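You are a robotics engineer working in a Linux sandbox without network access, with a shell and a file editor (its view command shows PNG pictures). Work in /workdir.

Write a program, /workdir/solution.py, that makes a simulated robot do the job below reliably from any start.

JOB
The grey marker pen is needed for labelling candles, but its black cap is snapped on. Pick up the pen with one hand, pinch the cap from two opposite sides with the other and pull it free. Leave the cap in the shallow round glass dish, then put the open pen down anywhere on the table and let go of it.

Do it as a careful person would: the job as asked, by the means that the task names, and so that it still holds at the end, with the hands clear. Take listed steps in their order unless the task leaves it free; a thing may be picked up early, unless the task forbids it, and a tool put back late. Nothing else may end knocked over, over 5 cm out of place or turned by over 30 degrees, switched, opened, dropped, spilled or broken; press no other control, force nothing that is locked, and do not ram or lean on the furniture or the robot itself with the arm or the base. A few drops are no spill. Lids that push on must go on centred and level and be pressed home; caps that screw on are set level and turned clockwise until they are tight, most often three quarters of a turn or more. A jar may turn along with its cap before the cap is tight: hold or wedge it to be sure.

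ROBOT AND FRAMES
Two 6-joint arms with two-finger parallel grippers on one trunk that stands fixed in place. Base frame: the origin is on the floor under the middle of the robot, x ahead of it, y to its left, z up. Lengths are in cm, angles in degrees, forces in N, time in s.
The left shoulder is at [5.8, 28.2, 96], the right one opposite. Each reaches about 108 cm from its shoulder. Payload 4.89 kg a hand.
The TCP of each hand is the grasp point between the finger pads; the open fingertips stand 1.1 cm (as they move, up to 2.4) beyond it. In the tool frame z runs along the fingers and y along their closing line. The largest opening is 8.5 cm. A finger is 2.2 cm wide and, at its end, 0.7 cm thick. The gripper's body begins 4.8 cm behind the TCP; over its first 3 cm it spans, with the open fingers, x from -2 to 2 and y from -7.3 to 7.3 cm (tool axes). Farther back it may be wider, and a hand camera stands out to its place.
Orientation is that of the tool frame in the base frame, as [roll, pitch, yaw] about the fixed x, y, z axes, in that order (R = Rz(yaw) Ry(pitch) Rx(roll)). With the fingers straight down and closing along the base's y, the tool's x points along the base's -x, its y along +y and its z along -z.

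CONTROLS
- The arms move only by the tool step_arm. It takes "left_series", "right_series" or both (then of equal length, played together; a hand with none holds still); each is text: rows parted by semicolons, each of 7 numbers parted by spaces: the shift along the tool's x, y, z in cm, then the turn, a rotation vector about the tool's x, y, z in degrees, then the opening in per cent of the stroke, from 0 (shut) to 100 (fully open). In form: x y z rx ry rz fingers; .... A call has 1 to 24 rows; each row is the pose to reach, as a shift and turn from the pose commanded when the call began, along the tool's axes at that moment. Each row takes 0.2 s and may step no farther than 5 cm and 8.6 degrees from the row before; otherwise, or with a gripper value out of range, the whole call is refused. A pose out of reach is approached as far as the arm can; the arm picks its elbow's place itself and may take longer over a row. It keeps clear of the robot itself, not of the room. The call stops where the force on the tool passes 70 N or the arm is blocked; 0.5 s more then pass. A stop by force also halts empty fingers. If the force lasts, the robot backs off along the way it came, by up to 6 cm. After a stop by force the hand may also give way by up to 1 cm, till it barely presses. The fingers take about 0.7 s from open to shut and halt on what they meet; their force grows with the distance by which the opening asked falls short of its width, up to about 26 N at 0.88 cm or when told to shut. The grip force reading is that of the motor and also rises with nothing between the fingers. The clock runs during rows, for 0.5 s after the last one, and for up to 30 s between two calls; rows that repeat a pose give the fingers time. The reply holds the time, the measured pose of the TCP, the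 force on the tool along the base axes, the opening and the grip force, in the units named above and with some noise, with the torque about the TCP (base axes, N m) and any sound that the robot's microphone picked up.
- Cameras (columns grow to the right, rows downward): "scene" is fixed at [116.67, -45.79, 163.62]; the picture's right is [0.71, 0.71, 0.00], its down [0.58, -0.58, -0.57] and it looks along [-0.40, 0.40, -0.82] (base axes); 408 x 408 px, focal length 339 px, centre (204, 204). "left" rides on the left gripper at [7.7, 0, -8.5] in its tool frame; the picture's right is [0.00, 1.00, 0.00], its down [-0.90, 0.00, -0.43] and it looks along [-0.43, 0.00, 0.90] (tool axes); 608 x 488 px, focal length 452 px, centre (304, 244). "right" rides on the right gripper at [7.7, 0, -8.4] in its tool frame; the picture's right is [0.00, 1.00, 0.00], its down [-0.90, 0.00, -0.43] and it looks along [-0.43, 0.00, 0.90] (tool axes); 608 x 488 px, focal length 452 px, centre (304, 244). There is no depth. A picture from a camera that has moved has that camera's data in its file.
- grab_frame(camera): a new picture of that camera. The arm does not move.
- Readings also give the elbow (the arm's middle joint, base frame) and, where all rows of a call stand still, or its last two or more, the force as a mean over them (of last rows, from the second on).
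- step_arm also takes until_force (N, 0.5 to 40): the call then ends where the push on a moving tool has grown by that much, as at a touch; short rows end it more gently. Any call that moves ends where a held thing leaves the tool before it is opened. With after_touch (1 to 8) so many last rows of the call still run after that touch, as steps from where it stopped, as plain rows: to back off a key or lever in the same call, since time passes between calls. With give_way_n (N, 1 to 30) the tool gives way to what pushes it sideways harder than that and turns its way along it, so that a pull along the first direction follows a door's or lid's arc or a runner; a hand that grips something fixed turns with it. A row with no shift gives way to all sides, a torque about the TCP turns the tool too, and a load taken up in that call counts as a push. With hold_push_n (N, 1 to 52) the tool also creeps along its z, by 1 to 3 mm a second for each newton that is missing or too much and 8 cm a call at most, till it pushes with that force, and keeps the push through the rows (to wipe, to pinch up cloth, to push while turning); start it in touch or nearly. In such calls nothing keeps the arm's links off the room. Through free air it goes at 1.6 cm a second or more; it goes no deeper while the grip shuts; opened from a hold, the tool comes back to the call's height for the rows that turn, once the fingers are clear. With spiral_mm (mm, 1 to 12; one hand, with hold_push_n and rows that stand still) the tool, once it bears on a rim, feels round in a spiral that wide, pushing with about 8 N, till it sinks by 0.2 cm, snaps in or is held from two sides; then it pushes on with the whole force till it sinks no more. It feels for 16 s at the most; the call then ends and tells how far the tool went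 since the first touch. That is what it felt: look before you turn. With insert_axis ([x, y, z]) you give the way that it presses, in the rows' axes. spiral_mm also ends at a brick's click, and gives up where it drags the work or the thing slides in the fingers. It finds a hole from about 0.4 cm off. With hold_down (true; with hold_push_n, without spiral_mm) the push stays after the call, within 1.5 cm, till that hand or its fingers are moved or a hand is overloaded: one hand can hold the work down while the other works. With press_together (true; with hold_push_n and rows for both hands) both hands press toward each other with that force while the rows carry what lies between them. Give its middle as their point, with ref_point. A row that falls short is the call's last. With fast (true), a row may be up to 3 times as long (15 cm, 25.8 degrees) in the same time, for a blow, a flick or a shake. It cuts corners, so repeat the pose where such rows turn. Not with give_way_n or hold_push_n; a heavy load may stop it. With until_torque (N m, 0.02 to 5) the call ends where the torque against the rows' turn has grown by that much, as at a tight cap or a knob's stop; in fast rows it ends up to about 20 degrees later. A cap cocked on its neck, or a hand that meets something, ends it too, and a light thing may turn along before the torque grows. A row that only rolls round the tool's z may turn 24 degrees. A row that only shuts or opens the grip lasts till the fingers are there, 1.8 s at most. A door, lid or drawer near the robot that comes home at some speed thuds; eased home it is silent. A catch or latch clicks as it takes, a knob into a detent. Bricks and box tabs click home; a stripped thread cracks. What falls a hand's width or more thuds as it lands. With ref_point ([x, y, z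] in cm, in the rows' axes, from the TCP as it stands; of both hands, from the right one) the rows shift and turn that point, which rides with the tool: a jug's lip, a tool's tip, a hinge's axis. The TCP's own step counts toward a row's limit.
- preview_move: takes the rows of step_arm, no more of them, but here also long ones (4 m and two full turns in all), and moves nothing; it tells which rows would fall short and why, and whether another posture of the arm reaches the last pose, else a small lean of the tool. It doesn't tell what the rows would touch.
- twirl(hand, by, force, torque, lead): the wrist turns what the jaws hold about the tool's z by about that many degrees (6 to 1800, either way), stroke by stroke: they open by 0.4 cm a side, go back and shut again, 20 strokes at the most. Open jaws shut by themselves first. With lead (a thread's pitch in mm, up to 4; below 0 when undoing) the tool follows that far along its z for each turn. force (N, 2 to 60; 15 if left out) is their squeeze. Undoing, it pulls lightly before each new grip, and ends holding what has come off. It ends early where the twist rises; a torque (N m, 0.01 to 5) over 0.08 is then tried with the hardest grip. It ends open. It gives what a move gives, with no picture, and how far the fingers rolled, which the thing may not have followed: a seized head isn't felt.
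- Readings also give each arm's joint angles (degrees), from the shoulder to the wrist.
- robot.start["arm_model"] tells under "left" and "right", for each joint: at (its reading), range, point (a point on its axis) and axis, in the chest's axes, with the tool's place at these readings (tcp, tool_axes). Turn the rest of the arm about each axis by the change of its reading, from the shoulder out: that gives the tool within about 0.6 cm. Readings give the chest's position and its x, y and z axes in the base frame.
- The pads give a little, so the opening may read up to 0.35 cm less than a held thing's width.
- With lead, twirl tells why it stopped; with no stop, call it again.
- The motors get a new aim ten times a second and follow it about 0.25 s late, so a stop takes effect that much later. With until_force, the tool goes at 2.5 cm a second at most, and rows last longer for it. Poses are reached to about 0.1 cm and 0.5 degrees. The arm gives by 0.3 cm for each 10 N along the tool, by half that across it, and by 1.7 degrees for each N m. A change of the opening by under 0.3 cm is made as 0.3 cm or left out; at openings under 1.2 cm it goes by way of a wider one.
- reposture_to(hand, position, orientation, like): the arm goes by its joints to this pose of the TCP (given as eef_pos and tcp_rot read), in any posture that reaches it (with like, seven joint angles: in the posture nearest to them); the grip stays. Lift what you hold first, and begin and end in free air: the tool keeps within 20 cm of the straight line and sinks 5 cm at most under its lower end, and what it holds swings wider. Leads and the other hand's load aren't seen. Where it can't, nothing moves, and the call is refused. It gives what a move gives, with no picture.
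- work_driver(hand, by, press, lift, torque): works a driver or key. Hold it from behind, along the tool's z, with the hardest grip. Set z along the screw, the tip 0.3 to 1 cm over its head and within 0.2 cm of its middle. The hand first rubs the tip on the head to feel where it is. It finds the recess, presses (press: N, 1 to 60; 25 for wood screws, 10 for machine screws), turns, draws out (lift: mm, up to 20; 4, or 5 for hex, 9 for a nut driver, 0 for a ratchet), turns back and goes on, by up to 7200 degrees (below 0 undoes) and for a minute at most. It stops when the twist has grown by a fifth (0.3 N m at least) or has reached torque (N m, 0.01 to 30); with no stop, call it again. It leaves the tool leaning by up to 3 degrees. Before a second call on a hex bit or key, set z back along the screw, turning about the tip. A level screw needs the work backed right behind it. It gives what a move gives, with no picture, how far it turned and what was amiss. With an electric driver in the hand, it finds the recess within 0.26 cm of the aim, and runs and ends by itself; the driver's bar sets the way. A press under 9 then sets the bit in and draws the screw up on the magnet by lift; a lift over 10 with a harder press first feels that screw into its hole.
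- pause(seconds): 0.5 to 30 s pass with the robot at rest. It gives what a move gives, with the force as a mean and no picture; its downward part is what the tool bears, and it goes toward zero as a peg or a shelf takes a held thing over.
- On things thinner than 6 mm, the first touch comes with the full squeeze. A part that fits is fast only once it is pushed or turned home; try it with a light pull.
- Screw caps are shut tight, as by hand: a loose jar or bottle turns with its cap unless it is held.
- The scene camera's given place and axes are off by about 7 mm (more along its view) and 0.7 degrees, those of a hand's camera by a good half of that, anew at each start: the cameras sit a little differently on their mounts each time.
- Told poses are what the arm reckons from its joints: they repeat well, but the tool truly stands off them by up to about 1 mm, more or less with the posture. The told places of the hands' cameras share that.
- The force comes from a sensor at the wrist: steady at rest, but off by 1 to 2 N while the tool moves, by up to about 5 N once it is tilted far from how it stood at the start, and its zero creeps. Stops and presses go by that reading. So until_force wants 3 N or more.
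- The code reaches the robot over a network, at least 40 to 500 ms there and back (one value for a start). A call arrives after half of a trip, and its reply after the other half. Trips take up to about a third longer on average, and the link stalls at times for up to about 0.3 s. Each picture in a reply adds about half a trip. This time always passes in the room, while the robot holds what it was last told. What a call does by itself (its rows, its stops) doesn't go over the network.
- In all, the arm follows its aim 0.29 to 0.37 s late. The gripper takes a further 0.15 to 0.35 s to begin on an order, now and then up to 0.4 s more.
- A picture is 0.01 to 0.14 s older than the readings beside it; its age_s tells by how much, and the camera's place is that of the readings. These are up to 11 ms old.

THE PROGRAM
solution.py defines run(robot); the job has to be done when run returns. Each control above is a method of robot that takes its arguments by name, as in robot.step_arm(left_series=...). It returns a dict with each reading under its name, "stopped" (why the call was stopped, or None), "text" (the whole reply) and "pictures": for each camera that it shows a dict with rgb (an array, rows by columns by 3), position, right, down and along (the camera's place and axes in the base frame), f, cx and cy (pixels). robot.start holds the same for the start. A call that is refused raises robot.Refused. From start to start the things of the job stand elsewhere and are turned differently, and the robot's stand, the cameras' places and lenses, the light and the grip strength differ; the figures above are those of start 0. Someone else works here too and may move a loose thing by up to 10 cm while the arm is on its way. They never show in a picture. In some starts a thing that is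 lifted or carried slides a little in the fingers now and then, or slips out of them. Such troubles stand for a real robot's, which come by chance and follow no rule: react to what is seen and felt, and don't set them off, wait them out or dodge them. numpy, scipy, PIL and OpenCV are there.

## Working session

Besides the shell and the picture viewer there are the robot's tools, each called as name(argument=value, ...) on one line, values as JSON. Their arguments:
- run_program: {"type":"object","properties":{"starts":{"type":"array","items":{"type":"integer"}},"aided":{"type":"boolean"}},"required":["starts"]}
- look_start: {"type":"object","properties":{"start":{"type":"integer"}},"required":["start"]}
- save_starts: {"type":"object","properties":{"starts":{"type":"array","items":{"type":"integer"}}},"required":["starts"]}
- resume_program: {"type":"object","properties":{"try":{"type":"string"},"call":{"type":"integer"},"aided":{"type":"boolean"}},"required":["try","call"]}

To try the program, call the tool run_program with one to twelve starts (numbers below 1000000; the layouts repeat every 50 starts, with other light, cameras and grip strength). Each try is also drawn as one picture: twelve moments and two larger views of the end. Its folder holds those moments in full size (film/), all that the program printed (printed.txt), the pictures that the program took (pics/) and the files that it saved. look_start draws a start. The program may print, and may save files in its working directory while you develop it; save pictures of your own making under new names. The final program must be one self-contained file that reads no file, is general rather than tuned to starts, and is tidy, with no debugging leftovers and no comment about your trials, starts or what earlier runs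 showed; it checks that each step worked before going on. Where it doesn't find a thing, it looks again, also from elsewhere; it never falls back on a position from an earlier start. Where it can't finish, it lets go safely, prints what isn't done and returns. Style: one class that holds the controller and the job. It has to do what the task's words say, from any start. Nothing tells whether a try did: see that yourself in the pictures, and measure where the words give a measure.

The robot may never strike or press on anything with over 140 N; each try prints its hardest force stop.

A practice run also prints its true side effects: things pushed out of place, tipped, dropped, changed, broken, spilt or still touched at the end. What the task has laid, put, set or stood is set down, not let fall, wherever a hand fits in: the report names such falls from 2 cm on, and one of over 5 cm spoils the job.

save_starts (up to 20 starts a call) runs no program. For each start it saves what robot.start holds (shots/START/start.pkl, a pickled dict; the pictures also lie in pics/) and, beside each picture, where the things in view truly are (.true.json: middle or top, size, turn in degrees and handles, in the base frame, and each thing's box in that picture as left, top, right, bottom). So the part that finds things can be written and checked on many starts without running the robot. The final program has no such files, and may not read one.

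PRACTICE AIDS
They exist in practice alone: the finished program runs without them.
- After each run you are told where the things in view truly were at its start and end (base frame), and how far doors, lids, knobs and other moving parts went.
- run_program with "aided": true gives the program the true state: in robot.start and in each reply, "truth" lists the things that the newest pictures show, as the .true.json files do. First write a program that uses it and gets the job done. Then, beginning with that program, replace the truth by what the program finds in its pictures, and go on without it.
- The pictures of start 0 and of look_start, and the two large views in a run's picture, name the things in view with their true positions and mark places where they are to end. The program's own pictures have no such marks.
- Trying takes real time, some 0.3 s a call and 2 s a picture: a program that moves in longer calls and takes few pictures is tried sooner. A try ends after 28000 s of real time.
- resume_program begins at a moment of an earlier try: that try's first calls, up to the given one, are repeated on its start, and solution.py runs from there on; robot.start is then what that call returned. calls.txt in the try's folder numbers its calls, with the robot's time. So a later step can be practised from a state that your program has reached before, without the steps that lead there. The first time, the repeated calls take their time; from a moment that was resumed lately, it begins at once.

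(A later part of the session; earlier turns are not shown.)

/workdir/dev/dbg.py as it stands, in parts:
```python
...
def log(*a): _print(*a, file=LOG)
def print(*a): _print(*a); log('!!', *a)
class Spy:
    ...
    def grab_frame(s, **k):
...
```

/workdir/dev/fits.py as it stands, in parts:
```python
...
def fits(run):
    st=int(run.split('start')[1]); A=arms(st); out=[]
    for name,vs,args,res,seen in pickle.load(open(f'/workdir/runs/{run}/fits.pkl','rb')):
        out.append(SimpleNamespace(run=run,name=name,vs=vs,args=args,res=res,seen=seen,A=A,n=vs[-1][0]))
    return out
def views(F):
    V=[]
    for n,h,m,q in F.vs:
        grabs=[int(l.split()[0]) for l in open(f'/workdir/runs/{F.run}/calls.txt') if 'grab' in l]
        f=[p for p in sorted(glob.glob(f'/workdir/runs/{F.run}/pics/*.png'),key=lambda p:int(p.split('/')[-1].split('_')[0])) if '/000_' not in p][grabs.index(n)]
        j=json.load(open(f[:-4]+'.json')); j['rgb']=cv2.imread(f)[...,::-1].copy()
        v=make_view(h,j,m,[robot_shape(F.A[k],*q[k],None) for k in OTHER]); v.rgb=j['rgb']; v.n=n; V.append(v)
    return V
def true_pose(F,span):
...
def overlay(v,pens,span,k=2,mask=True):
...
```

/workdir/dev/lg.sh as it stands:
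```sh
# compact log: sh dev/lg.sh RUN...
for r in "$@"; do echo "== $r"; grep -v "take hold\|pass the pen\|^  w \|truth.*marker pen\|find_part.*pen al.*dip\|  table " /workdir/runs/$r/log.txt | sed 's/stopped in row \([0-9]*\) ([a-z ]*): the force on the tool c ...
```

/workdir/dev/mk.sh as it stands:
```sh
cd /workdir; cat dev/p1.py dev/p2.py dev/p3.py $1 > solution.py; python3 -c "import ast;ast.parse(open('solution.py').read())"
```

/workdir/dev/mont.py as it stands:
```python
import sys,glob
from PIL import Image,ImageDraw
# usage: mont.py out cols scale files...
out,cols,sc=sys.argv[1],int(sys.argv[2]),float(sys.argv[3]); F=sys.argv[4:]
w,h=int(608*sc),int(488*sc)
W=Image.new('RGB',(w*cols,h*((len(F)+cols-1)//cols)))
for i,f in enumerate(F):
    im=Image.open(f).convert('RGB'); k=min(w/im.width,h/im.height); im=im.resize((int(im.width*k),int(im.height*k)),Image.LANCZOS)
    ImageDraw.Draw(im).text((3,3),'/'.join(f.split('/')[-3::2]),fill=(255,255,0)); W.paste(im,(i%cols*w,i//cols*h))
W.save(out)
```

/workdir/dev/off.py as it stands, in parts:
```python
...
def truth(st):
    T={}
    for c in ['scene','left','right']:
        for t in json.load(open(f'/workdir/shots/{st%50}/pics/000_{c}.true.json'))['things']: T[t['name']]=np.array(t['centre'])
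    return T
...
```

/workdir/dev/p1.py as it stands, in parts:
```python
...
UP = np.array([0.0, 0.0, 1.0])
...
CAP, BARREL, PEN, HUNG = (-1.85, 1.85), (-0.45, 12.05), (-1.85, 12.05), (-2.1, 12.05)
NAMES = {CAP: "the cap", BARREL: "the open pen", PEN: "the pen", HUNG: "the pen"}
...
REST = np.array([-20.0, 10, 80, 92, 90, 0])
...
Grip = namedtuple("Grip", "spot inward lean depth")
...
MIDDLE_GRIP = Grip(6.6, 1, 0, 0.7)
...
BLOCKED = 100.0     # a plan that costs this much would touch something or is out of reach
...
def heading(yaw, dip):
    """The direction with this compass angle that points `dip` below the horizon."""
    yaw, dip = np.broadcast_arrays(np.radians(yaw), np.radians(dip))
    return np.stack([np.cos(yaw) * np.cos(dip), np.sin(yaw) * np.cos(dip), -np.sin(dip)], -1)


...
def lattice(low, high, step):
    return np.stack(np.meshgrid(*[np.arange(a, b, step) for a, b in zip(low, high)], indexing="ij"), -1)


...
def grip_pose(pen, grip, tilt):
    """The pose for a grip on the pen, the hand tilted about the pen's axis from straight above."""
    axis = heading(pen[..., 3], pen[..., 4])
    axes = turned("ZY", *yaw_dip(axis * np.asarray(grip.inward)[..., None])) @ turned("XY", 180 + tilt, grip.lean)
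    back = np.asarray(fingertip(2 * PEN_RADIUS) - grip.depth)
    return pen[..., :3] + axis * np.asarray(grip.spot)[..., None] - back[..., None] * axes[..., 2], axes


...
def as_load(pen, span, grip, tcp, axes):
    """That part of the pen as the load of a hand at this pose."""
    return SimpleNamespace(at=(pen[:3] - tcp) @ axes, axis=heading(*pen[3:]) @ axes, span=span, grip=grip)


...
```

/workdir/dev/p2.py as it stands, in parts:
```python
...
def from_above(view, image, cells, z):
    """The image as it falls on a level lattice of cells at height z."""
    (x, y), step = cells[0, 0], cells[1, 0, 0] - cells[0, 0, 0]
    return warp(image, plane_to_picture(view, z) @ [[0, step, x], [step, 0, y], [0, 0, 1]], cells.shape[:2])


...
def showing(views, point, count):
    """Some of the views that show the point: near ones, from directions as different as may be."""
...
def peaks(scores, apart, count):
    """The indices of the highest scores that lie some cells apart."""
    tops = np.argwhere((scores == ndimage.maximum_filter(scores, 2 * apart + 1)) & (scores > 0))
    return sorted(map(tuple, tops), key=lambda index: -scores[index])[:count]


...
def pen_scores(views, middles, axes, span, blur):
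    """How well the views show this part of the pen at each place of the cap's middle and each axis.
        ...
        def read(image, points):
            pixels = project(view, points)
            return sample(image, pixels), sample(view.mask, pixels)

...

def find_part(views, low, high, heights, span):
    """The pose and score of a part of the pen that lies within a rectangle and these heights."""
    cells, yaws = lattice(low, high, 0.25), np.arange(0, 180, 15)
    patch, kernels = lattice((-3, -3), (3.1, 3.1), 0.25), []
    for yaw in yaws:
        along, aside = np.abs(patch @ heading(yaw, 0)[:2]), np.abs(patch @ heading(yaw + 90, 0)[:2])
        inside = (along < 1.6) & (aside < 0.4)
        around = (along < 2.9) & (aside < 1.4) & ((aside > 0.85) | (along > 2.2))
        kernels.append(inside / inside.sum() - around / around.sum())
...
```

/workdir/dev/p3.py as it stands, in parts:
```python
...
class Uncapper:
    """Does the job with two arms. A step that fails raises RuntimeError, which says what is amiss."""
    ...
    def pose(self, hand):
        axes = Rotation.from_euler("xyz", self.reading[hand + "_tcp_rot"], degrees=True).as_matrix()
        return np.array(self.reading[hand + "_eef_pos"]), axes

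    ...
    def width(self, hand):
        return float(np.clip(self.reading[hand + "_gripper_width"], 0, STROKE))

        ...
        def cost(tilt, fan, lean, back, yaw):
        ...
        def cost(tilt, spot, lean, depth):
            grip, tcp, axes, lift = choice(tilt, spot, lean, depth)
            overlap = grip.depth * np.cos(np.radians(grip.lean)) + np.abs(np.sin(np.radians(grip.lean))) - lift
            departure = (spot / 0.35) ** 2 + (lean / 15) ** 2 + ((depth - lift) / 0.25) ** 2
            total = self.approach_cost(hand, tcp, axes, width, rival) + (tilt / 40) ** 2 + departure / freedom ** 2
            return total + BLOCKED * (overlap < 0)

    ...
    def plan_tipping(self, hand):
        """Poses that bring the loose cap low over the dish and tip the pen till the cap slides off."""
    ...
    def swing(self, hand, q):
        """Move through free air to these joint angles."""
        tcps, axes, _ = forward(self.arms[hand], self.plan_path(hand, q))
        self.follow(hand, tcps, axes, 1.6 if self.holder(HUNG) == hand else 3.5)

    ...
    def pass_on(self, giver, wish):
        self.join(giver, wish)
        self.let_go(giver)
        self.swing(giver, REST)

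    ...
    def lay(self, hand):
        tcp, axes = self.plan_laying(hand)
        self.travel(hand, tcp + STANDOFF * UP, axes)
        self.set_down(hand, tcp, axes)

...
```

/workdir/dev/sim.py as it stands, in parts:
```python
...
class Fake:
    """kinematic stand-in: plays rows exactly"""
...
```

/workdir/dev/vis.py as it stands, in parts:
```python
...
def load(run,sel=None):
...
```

View /tmp/m.png

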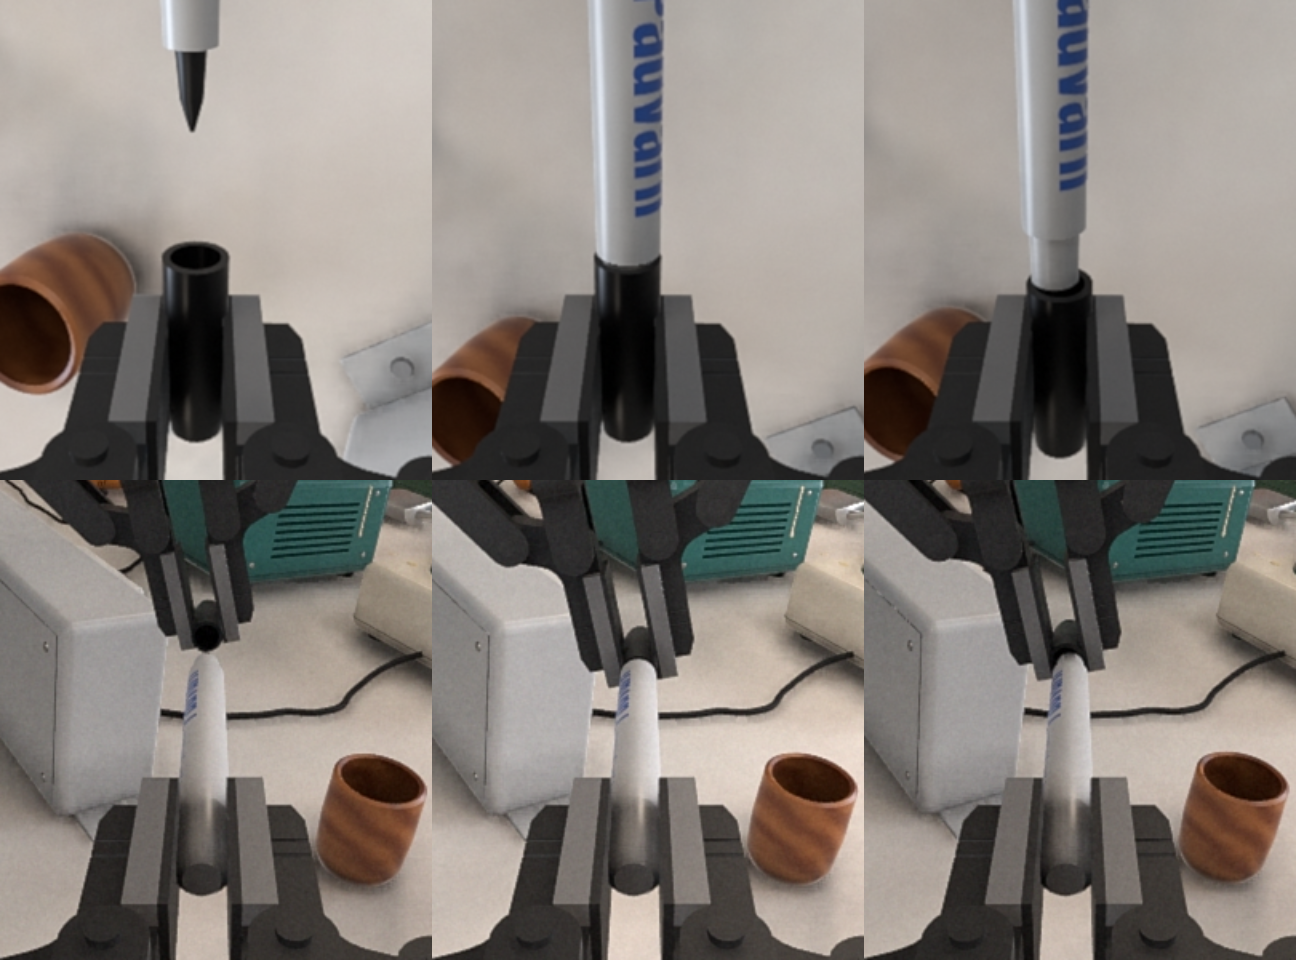

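```bash
cd /workdir && cat >> dev/sim.py <<'EOF'
def frommap(run,n=1):
    st=int(run.split('start')[1]); T=truth(st); u=Uncapper(Fake(st)); p,dist,u.bare=pickle.load(open(f'/workdir/runs/{run}/map{n}.pkl','rb')); u.points=p.astype(float); u.distances=dist.astype(float)
    u.table=76.; u.dish=T['glass dish']+[0,0,.55]; u.lying[PEN]=np.r_[T['marker pen']+[0,5.8,0],-90,0]; u.T=T
    u.swing('left',REST); u.swing('right',REST); return u
EOF
python3 - <<'EOF'
exec(open('/workdir/dev/off.py').read())
for s in range(11):
    T=truth(s); print(s,T['marker pen'],T['glass dish'])
EOF
ls runs/*/map1.pkl
cat > /tmp/t10.py <<'EOF'
exec(open('dev/sim.py').read())
ch=Uncapper.cheapest; last=[0]
def cheapest(cost,starts,spread,what,most=BLOCKED):
    c=ch(cost,starts,spread,what,1e9); last[0]=(cost(*c)[0],c[:,0]); return c
Uncapper.cheapest=staticmethod(cheapest)
for run in sys.argv[1:]:
    u=frommap(run); print(run,u.dish); level=np.zeros(5)
    for hand in ('right','left'):
        for spot,lean in ((10.2,80),(10.2,95),(10.2,110),(11,80),(11,95),(11,110)):
            g=Grip(spot,-1,lean,0); u.load={'left':None,'right':None}; u.load[hand]=as_load(level,HUNG,g,*grip_pose(level,g,0))
            u.plan_tipping(hand); print(hand,spot,lean,'%.1f'%last[0][0],last[0][1],flush=True)
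EOF
(python3 /tmp/t10.py 026_start6 > /tmp/o1 & python3 /tmp/t10.py 020_start9 > /tmp/o2; wait); cat /tmp/o1 /tmp/o2
```

```text
0 [97.   7.2 85. ] [117.  -17.2  76.7]
1 [102.    2.2  85. ] [117.8  -1.2  76.7]
2 [92.   2.2 85. ] [106.1  -3.2  76.7]
3 [97.   2.2 85. ] [116.9 -21.1  76.7]
4 [102.    7.2  85. ] [122.3 -15.7  76.7]
5 [102.   -2.8  85. ] [115.  -29.9  76.7]
6 [102.    2.2  85. ] [120.5  -2.2  76.7]
7 [97.   2.2 85. ] [110.   -0.9  76.7]
8 [102.   -2.8  85. ] [122.1 -25.   76.7]
9 [102.    2.2  85. ] [119.   -0.2  76.7]
10 [92.  -2.8 85. ] [105.  -29.9  76.7]
runs/020_start0/map1.pkl
runs/020_start1/map1.pkl
runs/020_start6/map1.pkl
runs/020_start9/map1.pkl
runs/026_start0/map1.pkl
runs/026_start1/map1.pkl
runs/026_start6/map1.pkl
026_start6 [120.5   -2.2   77.25]
right 10.2 80 176.8 [117.35  -2.45   9.95  11.51   3.44  31.18   4.01]
right 10.2 95 144.5 [118.77  -2.83   5.89  11.95   5.23  34.29   2.07]
right 10.2 110 165.3 [117.09  -1.25  16.31 -52.66   6.25  32.29   1.12]
right 11 80 166.7 [117.96  -2.42   9.83  11.48   3.46  30.59   4.09]
right 11 95 35.3 [119.45  -2.42   6.2   11.99   5.    33.77   2.26]
right 11 110 158.9 [117.33  -1.28  12.42 -38.92   9.86  34.17   0.75]
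left 10.2 80 185.6 [117.92  -0.14 -38.42 -75.17   1.    23.94   3.2 ]
left 10.2 95 150.2 [118.57  -0.18 -31.71  24.96   3.17  33.06   2.32]
left 10.2 110 154.4 [117.79  -0.24 -39.27  42.53   7.36  34.01   0.71]
left 11 80 176.2 [118.3   -0.33 -38.11 -72.4    1.07  25.2    3.17]
left 11 95 139.4 [119.02  -1.58 -24.03  -3.04   4.46  34.56   2.22]
left 11 110 143.6 [118.34  -0.74 -37.67  36.82   7.6   34.14   0.7 ]
020_start9 [119.    -0.2   77.25]
right 10.2 80 155.2 [118.08  -0.88  15.4   -9.74   4.69  31.43   4.56]
right 10.2 95 28.5 [118.67  -0.01  14.53  -8.6    6.39  33.48   2.23]
right 10.2 110 48.1 [117.09   0.09  18.99 -48.58   7.21  34.03   1.  ]
right 11 80 149.9 [117.97  -1.28  14.2    7.66   4.34  32.51   4.05]
right 11 95 23.9 [119.27   0.35  14.76  -8.34   6.02  32.83   2.33]
right 11 110 39.7 [117.62   0.28  17.43 -43.36   7.22  34.02   0.96]
left 10.2 80 154.6 [118.48   1.16 -20.63  39.72   3.46  31.88   4.19]
left 10.2 95 26.1 [118.5    0.85 -32.63   0.7    3.42  32.77   2.11]
left 10.2 110 31.1 [117.96   0.47 -39.25  40.66   7.53  34.13   0.65]
left 11 80 147.6 [117.32   1.   -35.72 -46.59   2.78  31.49   2.68]
left 11 95 19.7 [118.53   0.57 -32.47   0.59   3.28  32.32   1.63]
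left 11 110 25.3 [118.5    0.11 -38.38  35.82   7.69  34.13   0.64]
```

```bash
cd /workdir && W=170 N=62 sh dev/lg.sh 026_start1 | sed -n 20,62p; grep "truth.*marker pen" runs/026_start1/log.txt | tail -4
cat > /tmp/v.py <<'EOF'
exec(open('dev/fits.py').read())
F=[f for f in fits('026_start1') if f.name=='fit_pen' and f.args[1]==BARREL]
for f in F[:3]: print(f.n,f.args[0],f.res,true_pose(f,BARREL))
f=F[1]; V=views(f)
cv2.imwrite('/tmp/m.png',np.hstack([overlay(v,[(f.res[0],(0,0,255)),(f.args[0],(255,0,0))],BARREL,1.3) for v in V]))
EOF
python3 /tmp/v.py
```

```text
 plan set the cap in the dish [103.14 12.8 -98.29 -15.88 20.45] cost 680.2
[138 t=231] hang_cap left
 >> 140 left touch[] [95.5, 25.39, 94.92] F [0.6, 2.0, -0.8] w 1.09 0.99
[146 t=251] tip_cap
 plan tip the cap into the dish [117.91 -1.25 9.94 10.9 5.22 33.82 1.34] cost 21.1
 truth 148 marker cap [116. -1.5 86.9] -9.0 119
 find_rim [118.08 -1.23 77.19] 0.26 
[154 t=269] inspect_dish right
 truth 156 marker cap [116. -1.3 77.1] 97.0 90
 find_rim [117.88 -1.22 77.19] 0.56 
 find_part [115.95 -1.36 77.23 8.14 1.19] 0.86 | cap al -0.06 ac 0.14 yaw 1 dip 1
[158 t=274] join right 6.6
 fit_pen [ 94.64 26. 94.04 -125.7 -7.59] 0.83 | pen al -0.07 ac 0.05 yaw -34 dip -1
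[165 t=291] pinch left
[174 t=309] lay left
 plan lay the open pen down [ 90.19 28.07 -91.89 0. ] cost 1.2
[175 t=312] set_down left
 >> 177 left touch[] [89.94, 21.52, 79.27] F [0.5, 0.2, -0.3] w 0.99 2.6
 fit_pen [ 89.48 27.23 76.35 -87.52 0.1 ] 0.59 | pen al -0.25 ac 0.22 yaw 3 dip 0
!! Setback: the open pen is not where it was.
[191 t=336] regroup
[191 t=336] survey the open pen
 find_rim [117.89 -1.25 77.23] 0.58 
!! Setback: the open pen is not to be seen.
[289 t=449] regroup
[289 t=449] survey the open pen
 find_rim [117.84 -1.25 77.37] 0.51 
[388 t=619] pick right the open pen 6.6
 fit_pen [ 118.66 -37.92 79.43 -179.8 0.21] 0.62 | pen al -22.77 ac 59.29 yaw -89 dip 0
!! Setback: the open pen is not where it was.
[398 t=638] regroup
[398 t=638] survey the open pen
 find_rim [117.9 -1.29 77.23] 0.58 
!! Setback: the open pen is not to be seen.
[496 t=752] regroup
[496 t=752] survey the open pen
 find_rim [117.9 -1.24 77.3 ] 0.56 
!! Setback: the open pen is not to be seen.
[594 t=890] regroup
[594 t=890] survey the open pen
 find_rim [117.89 -1.28 77.23] 0.52 
[693 t=1060] pick right the open pen 6.6
 fit_pen [ 118.65 -37.95 79.44 -179.67 0.91] 0.62 | pen al -22.65 ac 59.37 yaw -89 dip 1
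      truth 156 marker pen [106.7  -1.1  85.3] 25.0 132
      truth 158 marker pen [109.4  -6.8  86.7] -6.0 141
      truth 162 marker pen [91.2 21.3 94.8] -2.0 97
      truth 184 marker pen [89.9 21.2 76.5] -1.0 90
164 [  94.7    26.04   94.47 -125.56   -5.23] (array([  94.64,   26.  ,   94.04, -125.7 ,   -7.59]), np.float64(0.8330749188833185)) [  94.56   25.98   94.09 -125.7    -7.  ]
186 [ 90.14  28.16  77.63 -91.5   -0.16] (array([ 89.48,  27.23,  76.35, -87.52,   0.1 ]), np.float64(0.5948204743234735)) [ 90.   27.   76.5 -91.    0. ]
393 [ 115.57  -37.75   79.06 -179.43    0.02] (array([ 118.66,  -37.92,   79.43, -179.8 ,    0.21]), np.float64(0.6185582311529862)) [  95.7    21.22   76.5  -179.8     0.  ]
```

View /tmp/m.png

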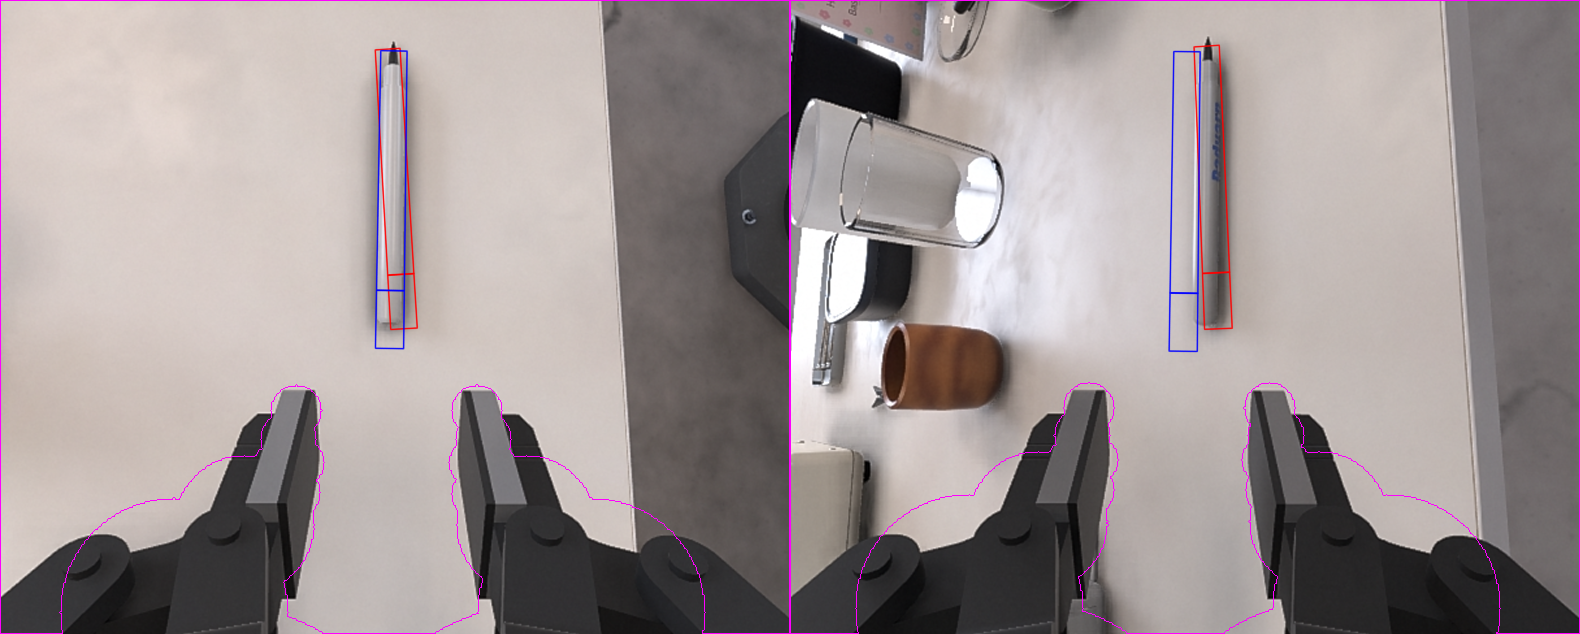

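```bash
cd /workdir && cat > /tmp/v.py <<'EOF'
exec(open('dev/fits.py').read())
F=[f for f in fits('026_start1') if f.name=='fit_pen' and f.args[1]==BARREL]
f=F[0]; V=views(f)
cv2.imwrite('/tmp/m.png',np.hstack([overlay(v,[(f.res[0],(0,0,255))],BARREL,1.0) for v in V]))
for v in views(F[1]): print(v.at,v.axes[:,0],v.axes[:,1])
EOF
python3 /tmp/v.py; sed -n 164,184p runs/026_start1/calls.txt | tr '\n' ';'; sed -n '/^\[158/,/^\[191/p' runs/026_start1/log.txt | cut -c1-200
```

```text
[ 91.6   30.54 100.47] [-1.    0.01  0.07] [ 0.    0.99 -0.14]
[73.15 30.62 92.99] [-0.67  0.   -0.74] [ 0.11  0.99 -0.1 ]
164 287.5 s grab_frame;165 290.8 s step_arm;166 292.2 s step_arm;167 294.6 s step_arm;168 295.9 s step_arm;169 297.1 s step_arm;170 298.4 s step_arm;171 300.4 s step_arm;172 304.1 s step_arm;173 307.8 s step_arm;174 309.1 s step_arm;175 312.4 s step_arm;176 314.3 s step_arm;177 315.8 s step_arm;178 317.1 s step_arm;179 318.4 s step_arm;180 319.7 s step_arm;181 321.6 s step_arm;182 322.7 s step_arm;183 325.6 s step_arm;184 325.6 s grab_frame;[158 t=274] join right 6.6
  plan pass the pen [  94.52   25.96   94.46 -125.14   -5.34   11.06    7.59] cost 9.5
      truth 162 marker pen [91.2 21.3 94.8] -2.0 97
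   fit_pen [  94.64   26.     94.04 -125.7    -7.59] 0.83  | pen al -0.07 ac 0.05 yaw -34 dip -1
  plan take hold [12.67 -0.    0.04 -0.  ] cost 1.1
[165 t=291] pinch left
  w 0.96 0.99 F [-0.3, 1.2, 0.1] [1.7, -0.2, -0.1]
[174 t=309] lay left
  plan lay the open pen down [ 90.19  28.07 -91.89   0.  ] cost 1.2
[175 t=312] set_down left
    >> 177 left stopped in row 5 (left hand): the force on the tool changed by as much [] [89.94, 21.52, 79.27] F [0.5, 0.2, -0.3] w 0.99 2.6
      truth 184 marker pen [89.9 21.2 76.5] -1.0 90
   fit_pen [ 89.48  27.23  76.35 -87.52   0.1 ] 0.59  | pen al -0.25 ac 0.22 yaw 3 dip 0
   find_part [102.85  13.7   87.01 -32.79   2.8 ] 0.57  | pen al 20.22 ac 11.25 yaw 58 dip 3
!! Setback: the open pen is not where it was.
[191 t=336] regroup
```

View /tmp/m.png

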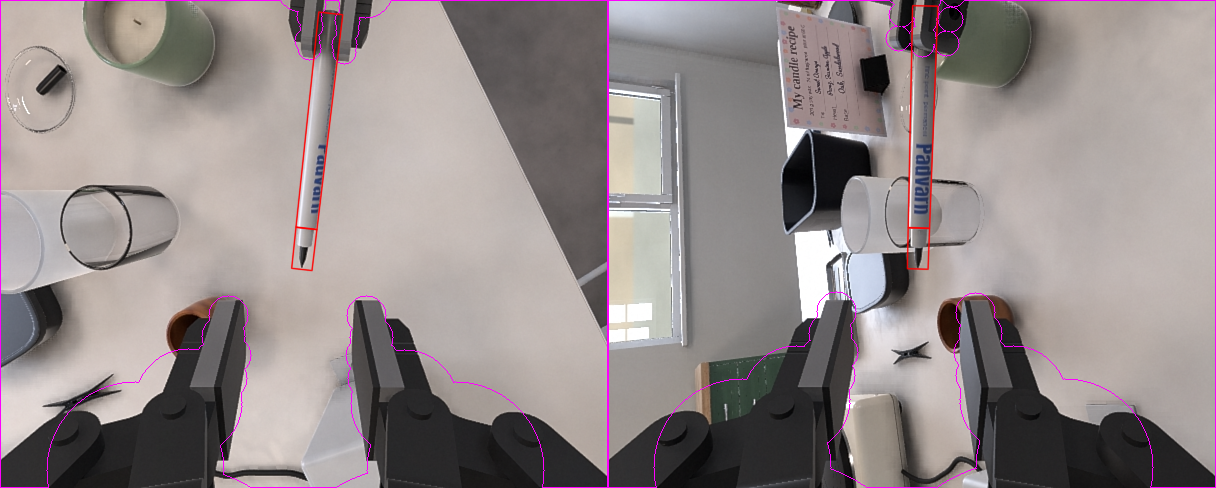

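```bash
cd /workdir && cat > dev/x.py <<'EOF'

RESUME[:] = ['026_start1', 158]
def act(u):
    send = u.send
    def s(hand, *a, **k):
        send(hand, *a, **k)
        if u.load['left'] or DONE:
            DONE.append(1); r = u.robot.r.grab_frame(camera='left'); T = {t['name']: t for t in r['truth']}
            log(u.robot.n, hand, [(T[n]['centre'], T[n].get('yaw'), T[n].get('tilt')) for n in ('marker pen',) if n in T], u.pose('left')[0], u.width('left'))
    u.send = s
    u.pass_on('right', MIDDLE_GRIP); u.lay('left')
DONE = []
ACT[0] = act
EOF
sh dev/mk.sh "dev/dbg.py dev/x.py"
```

```text
(no output)
```

resume_program(try="026_start1", call=158, aided=true)

```text
start 1: the program ran to its end; ended at 274 s after 1 calls; force stops 0; side effects: marker is still touched; picture: runs/030_start1/film.png
truly, at the start (base frame, cm): marker pen middle [102.0, 2.2, 85.0], turned 0.0 degrees; glass dish middle [117.8, -1.2, 76.7], turned 0.0 degrees; round scale power key middle [86.2, -36.2, 77.8], slid to -0.0 (shut 0.0, open 0.1); round scale tare key middle [86.4, -27.7, 77.8], slid to -0.0 (shut 0.0, open 0.1); bar spoon middle [97.1, -48.9, 88.8], turned -116.0 degrees; round scale middle [92.7, -32.1, 76.9], turned -92.0 degrees; tall steel jug middle [95.7, -13.6, 82.1], turned -29.0 degrees; shallow plastic cup middle [86.8, -57.1, 77.1], turned -90.0 degrees; small steel jug middle [96.1, -54.2, 81.1], turned 67.0 degrees
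truly, at the end (base frame, cm): marker pen middle [109.4, -6.8, 86.7], turned -6.0 degrees; glass dish middle [117.8, -1.2, 76.7], turned 0.0 degrees; wick holder middle [110.6, -14.7, 86.5], turned -78.0 degrees; wick middle [110.5, -14.5, 84.5], turned -90.0 degrees; grey candle jar middle [110.5, -14.5, 81.1], turned -90.0 degrees; tall steel jug middle [95.7, -13.6, 82.1], turned -29.0 degrees; candle middle [102.0, 3.0, 80.3], turned -90.0 degrees; marker cap middle [116.0, -1.3, 77.1], turned 97.0 degrees; laminated recipe card middle [128.6, -11.5, 83.8], turned -90.0 degrees; card stand middle [107.0, -29.8, 77.7], turned -34.0 degrees; card stand middle [128.5, -11.7, 77.7], turned -90.0 degrees; small clear jar middle [113.2, 16.2, 80.3], turned -90.0 degrees; white candle jar middle [121.4, 13.5, 81.1], turned -90.0 degrees; round scale middle [92.7, -32.1, 76.9], turned -92.0 degrees; round scale tare key middle [86.4, -27.7, 77.8], slid to -0.0 (shut 0.0, open 0.1); infrared thermometer middle [112.4, -41.7, 77.9], turned -90.0 degrees
truly, parts that move: round scale power key slides from 0 (shut) to 1 (open) mm: -0 at the start, -0 to -0 on the way, -0 at the end; round scale tare key slides from 0 (shut) to 1 (open) mm: -0 at the start, -0 to -0 on the way, -0 at the end
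CRASH
end calls 159 t 0 cpu 0
```

```bash
cd /workdir && grep -v truth runs/030_start1/log.txt | cut -c1-160; python3 dev/mont.py /tmp/m.png 5 0.5 $(ls runs/030_start1/pics/*left.png | tail -n +3)
```

```text
[158 t=0] join right 6.6
Traceback (most recent call last):
  File "solution.py", line 1393, in run
    u = Uncapper(spy); restore(u, *RESUME); (ACT[0] or Uncapper.work)(u)
                                            ~~~~~~~~~~~~~~~~~~~~~~~~~^^^
  File "solution.py", line 1408, in act
    u.pass_on('right', MIDDLE_GRIP); u.lay('left')
    ~~~~~~~~~^^^^^^^^^^^^^^^^^^^^^^
  File "solution.py", line 1125, in pass_on
    self.join(giver, wish)
    ~~~~~~~~~^^^^^^^^^^^^^
  File "solution.py", line 1341, in g
    log('[%d t=%.0f] %s' % (s.robot.n, s.robot.t, name), *[NAMES.get(x, x) if not isinstance(x, Grip) else x.spot for x in a if isinstance(x, (str, int, tuple))
                                                                                                                                                                
  File "solution.py", line 1333, in save
    STATES[s.robot.n] = pickle.dumps(d); pickle.dump(STATES, open('states.pkl', 'wb'))
                        ~~~~~~~~~~~~^^^
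AttributeError: Can't get local object 'act.<locals>.s'

!! end calls 159 t 0 cpu 0ls: cannot access 'runs/030_start1/pics/*left.png': No such file or directory
Traceback (most recent call last):
AttributeError: '_idat' object has no attribute 'fileno'

During handling of the above exception, another exception occurred:

Traceback (most recent call last):
  File "/workdir/dev/mont.py", line 10, in <module>
    W.save(out)
    ~~~~~~^^^^^
ValueError: cannot write empty image
```

View /tmp/m.png

```bash
cd /workdir && cat > dev/x.py <<'EOF'

RESUME[:] = ['026_start1', 158]
def act(u):
    send = Uncapper.send
    def s(u, hand, *a, **k):
        send(u, hand, *a, **k)
        if u.load['left'] or DONE:
            DONE.append(1); r = u.robot.r.grab_frame(camera='left'); T = {t['name']: t for t in r['truth']}
            log(u.robot.n, hand, [(T[n]['centre'], T[n].get('yaw'), T[n].get('tilt')) for n in ('marker pen',) if n in T], u.pose('left')[0], u.width('left'))
    Uncapper.send = s
    u.pass_on('right', MIDDLE_GRIP); u.lay('left')
DONE = []
ACT[0] = act
EOF
sh dev/mk.sh "dev/dbg.py dev/x.py"
```

```text
(no output)
```

resume_program(try="026_start1", call=158, aided=true)

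```text
start 1: the program ran to its end; ended at 322 s after 35 calls; force stops 0; side effects: none; picture: runs/031_start1/film.png
truly, at the start (base frame, cm): marker pen middle [102.0, 2.2, 85.0], turned 0.0 degrees; glass dish middle [117.8, -1.2, 76.7], turned 0.0 degrees; round scale power key middle [86.2, -36.2, 77.8], slid to -0.0 (shut 0.0, open 0.1); round scale tare key middle [86.4, -27.7, 77.8], slid to -0.0 (shut 0.0, open 0.1); bar spoon middle [97.1, -48.9, 88.8], turned -116.0 degrees; round scale middle [92.7, -32.1, 76.9], turned -92.0 degrees; tall steel jug middle [95.7, -13.6, 82.1], turned -29.0 degrees; shallow plastic cup middle [86.8, -57.1, 77.1], turned -90.0 degrees; small steel jug middle [96.1, -54.2, 81.1], turned 67.0 degrees
truly, at the end (base frame, cm): marker pen middle [90.0, 23.3, 76.5], turned -2.0 degrees; glass dish middle [117.8, -1.2, 76.7], turned 0.0 degrees; candle middle [102.0, 3.0, 80.3], turned -90.0 degrees; small clear jar middle [113.2, 16.2, 80.3], turned -90.0 degrees; marker cap middle [116.0, -1.3, 77.1], turned 97.0 degrees; tall steel jug middle [95.7, -13.6, 82.1], turned -29.0 degrees; bar spoon middle [97.1, -48.9, 88.8], turned -116.0 degrees; wick middle [110.5, -14.5, 84.5], turned -90.0 degrees; wick holder middle [110.6, -14.7, 86.5], turned -78.0 degrees; grey candle jar middle [110.5, -14.5, 81.1], turned -90.0 degrees; shallow plastic cup middle [86.8, -57.1, 77.1], turned -90.0 degrees; round scale power key middle [86.2, -36.2, 77.8], slid to -0.0 (shut 0.0, open 0.1)
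truly, parts that move: round scale power key slides from 0 (shut) to 1 (open) mm: -0 at the start, -0 to -0 on the way, -0 at the end; round scale tare key slides from 0 (shut) to 1 (open) mm: -0 at the start, -0 to -0 on the way, -0 at the end
end calls 181 t 322 cpu 5
```

```bash
cd /workdir && grep -v truth runs/031_start1/log.txt | cut -c1-160; python3 dev/mont.py /tmp/m.png 5 0.5 $(ls runs/031_start1/pics/*left.png | tail -n +3)
```

```text
[158 t=0] join right 6.6
  plan pass the pen [  94.52   25.96   94.46 -125.14   -5.34   11.06    7.59] cost 9.5
   fit_pen [  94.64   26.03   94.05 -125.35   -7.41] 0.83  | pen al -0.10 ac 0.07 yaw -33 dip -0
  plan take hold [12.42 -0.    0.04 -0.  ] cost 1.1
[165 t=291] pinch left
  w 0.96 0.99 F [0.1, 1.0, -0.1] [1.7, 0.1, 0.1]
169 right [([91.3, 21.3, 94.8], -2.0, 97)] [90.66 21.15 96.58] 0.96
170 right [([91.3, 21.3, 94.8], -2.0, 97)] [90.66 21.15 96.59] 0.96
171 right [([91.3, 21.3, 94.8], -2.0, 97)] [90.66 21.14 96.58] 0.96
172 right [([91.3, 21.3, 94.8], -2.0, 97)] [90.66 21.12 96.58] 0.96
173 right [([91.3, 21.3, 94.8], -2.0, 97)] [90.66 21.1  96.58] 0.96
[173 t=309] lay left
  plan lay the open pen down [ 90.19  28.07 -91.89  -0.  ] cost 1.2
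174 left [([90.0, 23.3, 82.6], -3.0, 90)] [89.94 21.52 84.47] 0.96
[174 t=312] set_down left
175 left [([90.0, 23.2, 77.6], -2.0, 90)] [89.93 21.48 79.48] 0.96
    >> 176 left stopped in row 7 (left hand): the force on the tool changed by as much [] [89.92, 21.47, 78.41] F [0.6, 0.2, 0.6] w 0.96 2.6
176 left [([89.9, 23.2, 76.6], -2.0, 90)] [89.92 21.47 78.41] 0.96
177 left [([89.9, 23.2, 76.7], -2.0, 90)] [89.88 21.47 78.53] 0.96
178 left [([90.0, 23.3, 76.5], -2.0, 90)] [89.88 21.46 78.54] 1.69
179 left [([90.0, 23.3, 76.5], -2.0, 90)] [89.88 21.46 78.53] 2.55
180 left [([90.0, 23.3, 76.5], -2.0, 90)] [89.91 21.49 84.52] 2.55
!! end calls 181 t 322 cpu 5
```

View /tmp/m.png

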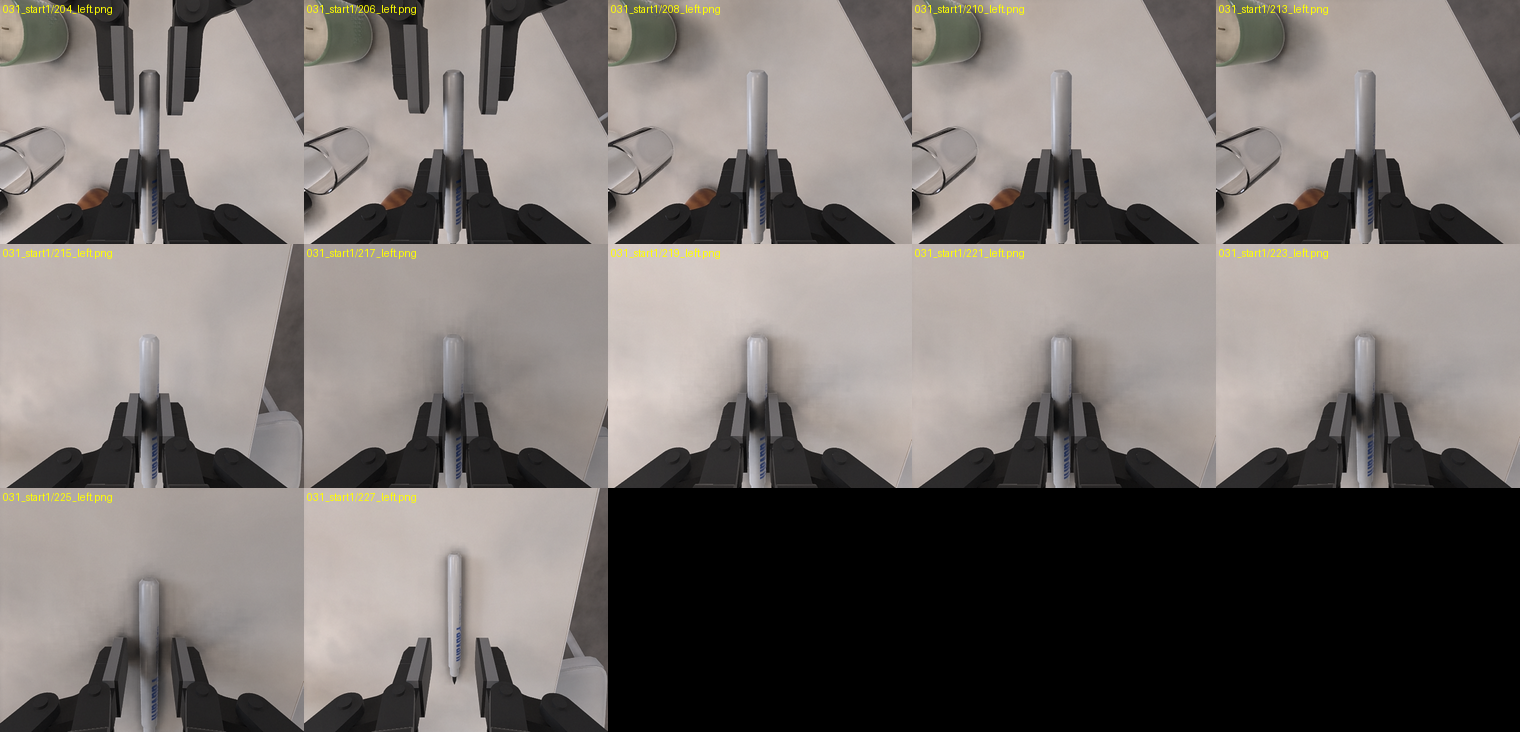

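```bash
cd /workdir && python3 - <<'EOF'
s=open('dev/p2.py').read()
i=s.index('def find_part(')
s=s[:i]+'''def dark_bars(views, cells, heights, size):
    """For each height, each of twelve yaws and each cell, how much a dark bar of this size stands out there."""
    patch, kernels = lattice((-3, -3), (3.1, 3.1), 0.25), []
    for yaw in range(0, 180, 15):
        beyond = np.abs(patch @ heading([yaw, yaw + 90], 0)[:, :2].T) - np.divide(size, 2)
        inside, around = (beyond < 0).all(-1), (beyond < (1.3, 1)).all(-1) & (beyond > (0.6, 0.45)).any(-1)
        kernels.append(inside / inside.sum() - around / around.sum())
    darks = [np.clip((view.level - 0.45 - view.light) / 0.5, 0, 1).astype(np.float32) * view.mask for view in views]
    scores = []
    for z in heights:
        count = np.sum([from_above(view, view.mask, cells, z) for view in views], 0)
        dark = sum(from_above(view, dark, cells, z) for view, dark in zip(views, darks)) / np.maximum(count, 2)
        scores.append([cv2.filter2D(dark.astype(np.float32), -1, kernel) for kernel in kernels])
    return np.array(scores)


def find_part(views, low, high, heights, span):
    """The pose and score of a part of the pen that lies within a rectangle and these heights.

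    Dark bars the size of the cap, or of the nib, tell where to try.
    """
    size, middle, least = ((1.1, 0.3), 0.35, 0.08) if span == BARREL else ((3.2, 0.8), 0, 0.3)
    cells, yaws, guesses = lattice(low, high, 0.25), np.arange(0, 360, 3), []
    bars = dark_bars(views, cells, heights, size)
    for index in peaks(bars.max((0, 1)) - least, 4, 60):
        spot = np.r_[cells[index], heights[bars[(..., *index)].max(1).argmax()]]
        near, middles = showing(views, spot, 8), spot - middle * heading(yaws, 0)
        if len(near) >= 2:
            scores = pen_scores(near, middles, heading(yaws, 0), span, 0.3)
            guesses.append((scores.max(), near, np.r_[middles[scores.argmax()], yaws[scores.argmax()], 0]))
    guesses.sort(key=lambda guess: -guess[0])
    fits = [fit_pen(near, pen, span, 0.4, UP) for _, near, pen in guesses[:5]]
    return max(fits, key=lambda fit: fit[1], default=(None, 0.0))
'''
open('dev/p2.py','w').write(s)
EOF
cat > /tmp/v.py <<'EOF'
exec(open('dev/fits.py').read())
_fp=fit_pen; ALL=[]
def fit_pen(*a):
    r=_fp(*a); ALL.append(r); return r
for run in sys.argv[1:]:
  for f in fits(run):
    if f.name!='find_part': continue
    if any(v[2] is None for v in f.vs): continue
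    V=views(f); ALL.clear(); t=time.time(); r=find_part(V,*f.args); span=f.args[-1]
    T=f.seen.get('marker cap' if span!=BARREL else 'marker pen')
    print(run,f.n,NAMES[span],len(V),'old %.2f'%f.res[1],'new',r[0],'%.2f'%r[1],'true',T and T[1],'others',[(tuple(np.round(a[0][:3]).astype(int).tolist()),round(a[1].item(),2)) for a in sorted(ALL,key=lambda a:-a[1])[1:3]],'%.0fs'%(time.time()-t),flush=True)
EOF
grep -n "v.mount\|remount" dev/dbg.py | cut -c1-80; (python3 /tmp/v.py 026_start1 > /tmp/o1 2>&1 & python3 /tmp/v.py 026_start0 026_start6 020_start6 020_start9 > /tmp/o2 2>&1; wait); cat /tmp/o1 /tmp/o2
```

```text
57:    v = _look(s, hand); v.n = s.robot.n; v.mount = s.mounts[hand].copy(); v.q
78:            FITS.append((f.__name__, [(v.n, v.hand, v.mount if hasattr(v, 'mo
026_start1 96 the pen 44 old 0.77 new [101.48   8.49  85.92 -90.06  -0.01] 0.53 true [101.9   8.   85. ] others [((111, -54, 85), 0.48), ((116, -38, 79), 0.47)] 10s
026_start1 158 the cap 2 old 0.86 new [115.95  -1.36  77.23   8.14   1.19] 0.86 true [116.   -1.3  77.1] others [] 0s
026_start1 191 the open pen 4 old 0.57 new [89.79 15.22 76.42 88.79  0.55] 0.74 true [89.9 21.2 76.5] others [((114, 20, 84), 0.63), ((109, 25, 85), 0.58)] 2s
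026_start1 287 the open pen 44 old 0.57 new [124.62  43.31  76.24  29.79   0.  ] 0.57 true [89.9 21.2 76.5] others [((121, 43, 76), 0.56), ((115, -38, 79), 0.54)] 9s
026_start1 385 the open pen 44 old 0.61 new [ 112.16  -51.42   86.39 -133.05   -0.  ] 0.63 true [89.9 21.2 76.5] others [((108, -41, 78), 0.62), ((120, -36, 79), 0.55)] 10s
026_start1 398 the open pen 4 old 0.55 new [ 94.29 -28.03  88.3  -41.    -1.44] 0.65 true [89.9 21.2 76.5] others [((124, -38, 84), 0.63), ((126, -59, 77), 0.6)] 3s
026_start1 494 the open pen 44 old 0.54 new [ 111.93  -51.62   86.49 -132.3     0.01] 0.60 true [89.9 21.2 76.5] others [((107, -41, 79), 0.59), ((90, 15, 76), 0.55)] 10s
026_start1 592 the open pen 44 old 0.58 new [ 112.59  -51.15   86.29 -134.34   -0.  ] 0.62 true [89.9 21.2 76.5] others [((90, 15, 77), 0.59), ((108, -41, 79), 0.57)] 9s
026_start1 690 the open pen 44 old 0.61 new [ 116.5   -37.71   79.19 -177.86   -0.  ] 0.63 true [89.9 21.2 76.5] others [((108, -41, 78), 0.61), ((120, -36, 79), 0.56)] 8s
026_start1 703 the open pen 4 old 0.56 new [122.72 -38.71  85.38  35.41   3.24] 0.67 true [89.9 21.2 76.5] others [((132, -43, 86), 0.62), ((139, -60, 76), 0.59)] 3s
026_start0 96 the pen 44 old 0.74 new [ 96.7   12.93  85.02 -88.63   0.  ] 0.69 true [96.9 13.  85. ] others [((113, -32, 78), 0.49), ((116, 48, 77), 0.43)] 10s
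026_start0 185 the cap 2 old 0.85 new [115.19 -17.57  77.2   19.61   7.7 ] 0.85 true [115.3 -17.6  77.1] others [] 0s
026_start6 96 the pen 44 old 0.79 new [102.19   8.11  83.98 -87.62  -0.01] 0.62 true [101.9   8.   85. ] others [((116, -37, 77), 0.49), ((96, -40, 77), 0.42)] 10s
020_start6 96 the pen 44 old 0.76 new [102.21   8.11  83.94 -87.53  -0.  ] 0.63 true [101.9   8.   85. ] others [((115, -37, 77), 0.48), ((96, -40, 77), 0.43)] 10s
020_start6 133 the pen 2 old 0.26 new [79.14 16.73 76.98 29.    0.02] 0.34 true [95.1 25.7 76.5] others [] 0s
020_start6 230 the pen 44 old 0.70 new [  95.18   25.52   76.43 -153.39   -0.  ] 0.74 true [95.1 25.7 76.5] others [((109, -41, 78), 0.5), ((124, 43, 76), 0.49)] 11s
020_start9 96 the pen 44 old 0.74 new [101.9    7.9   85.16 -88.62   0.  ] 0.67 true [101.9   8.   85. ] others [((123, -35, 86), 0.48), ((109, -41, 78), 0.46)] 10s
```

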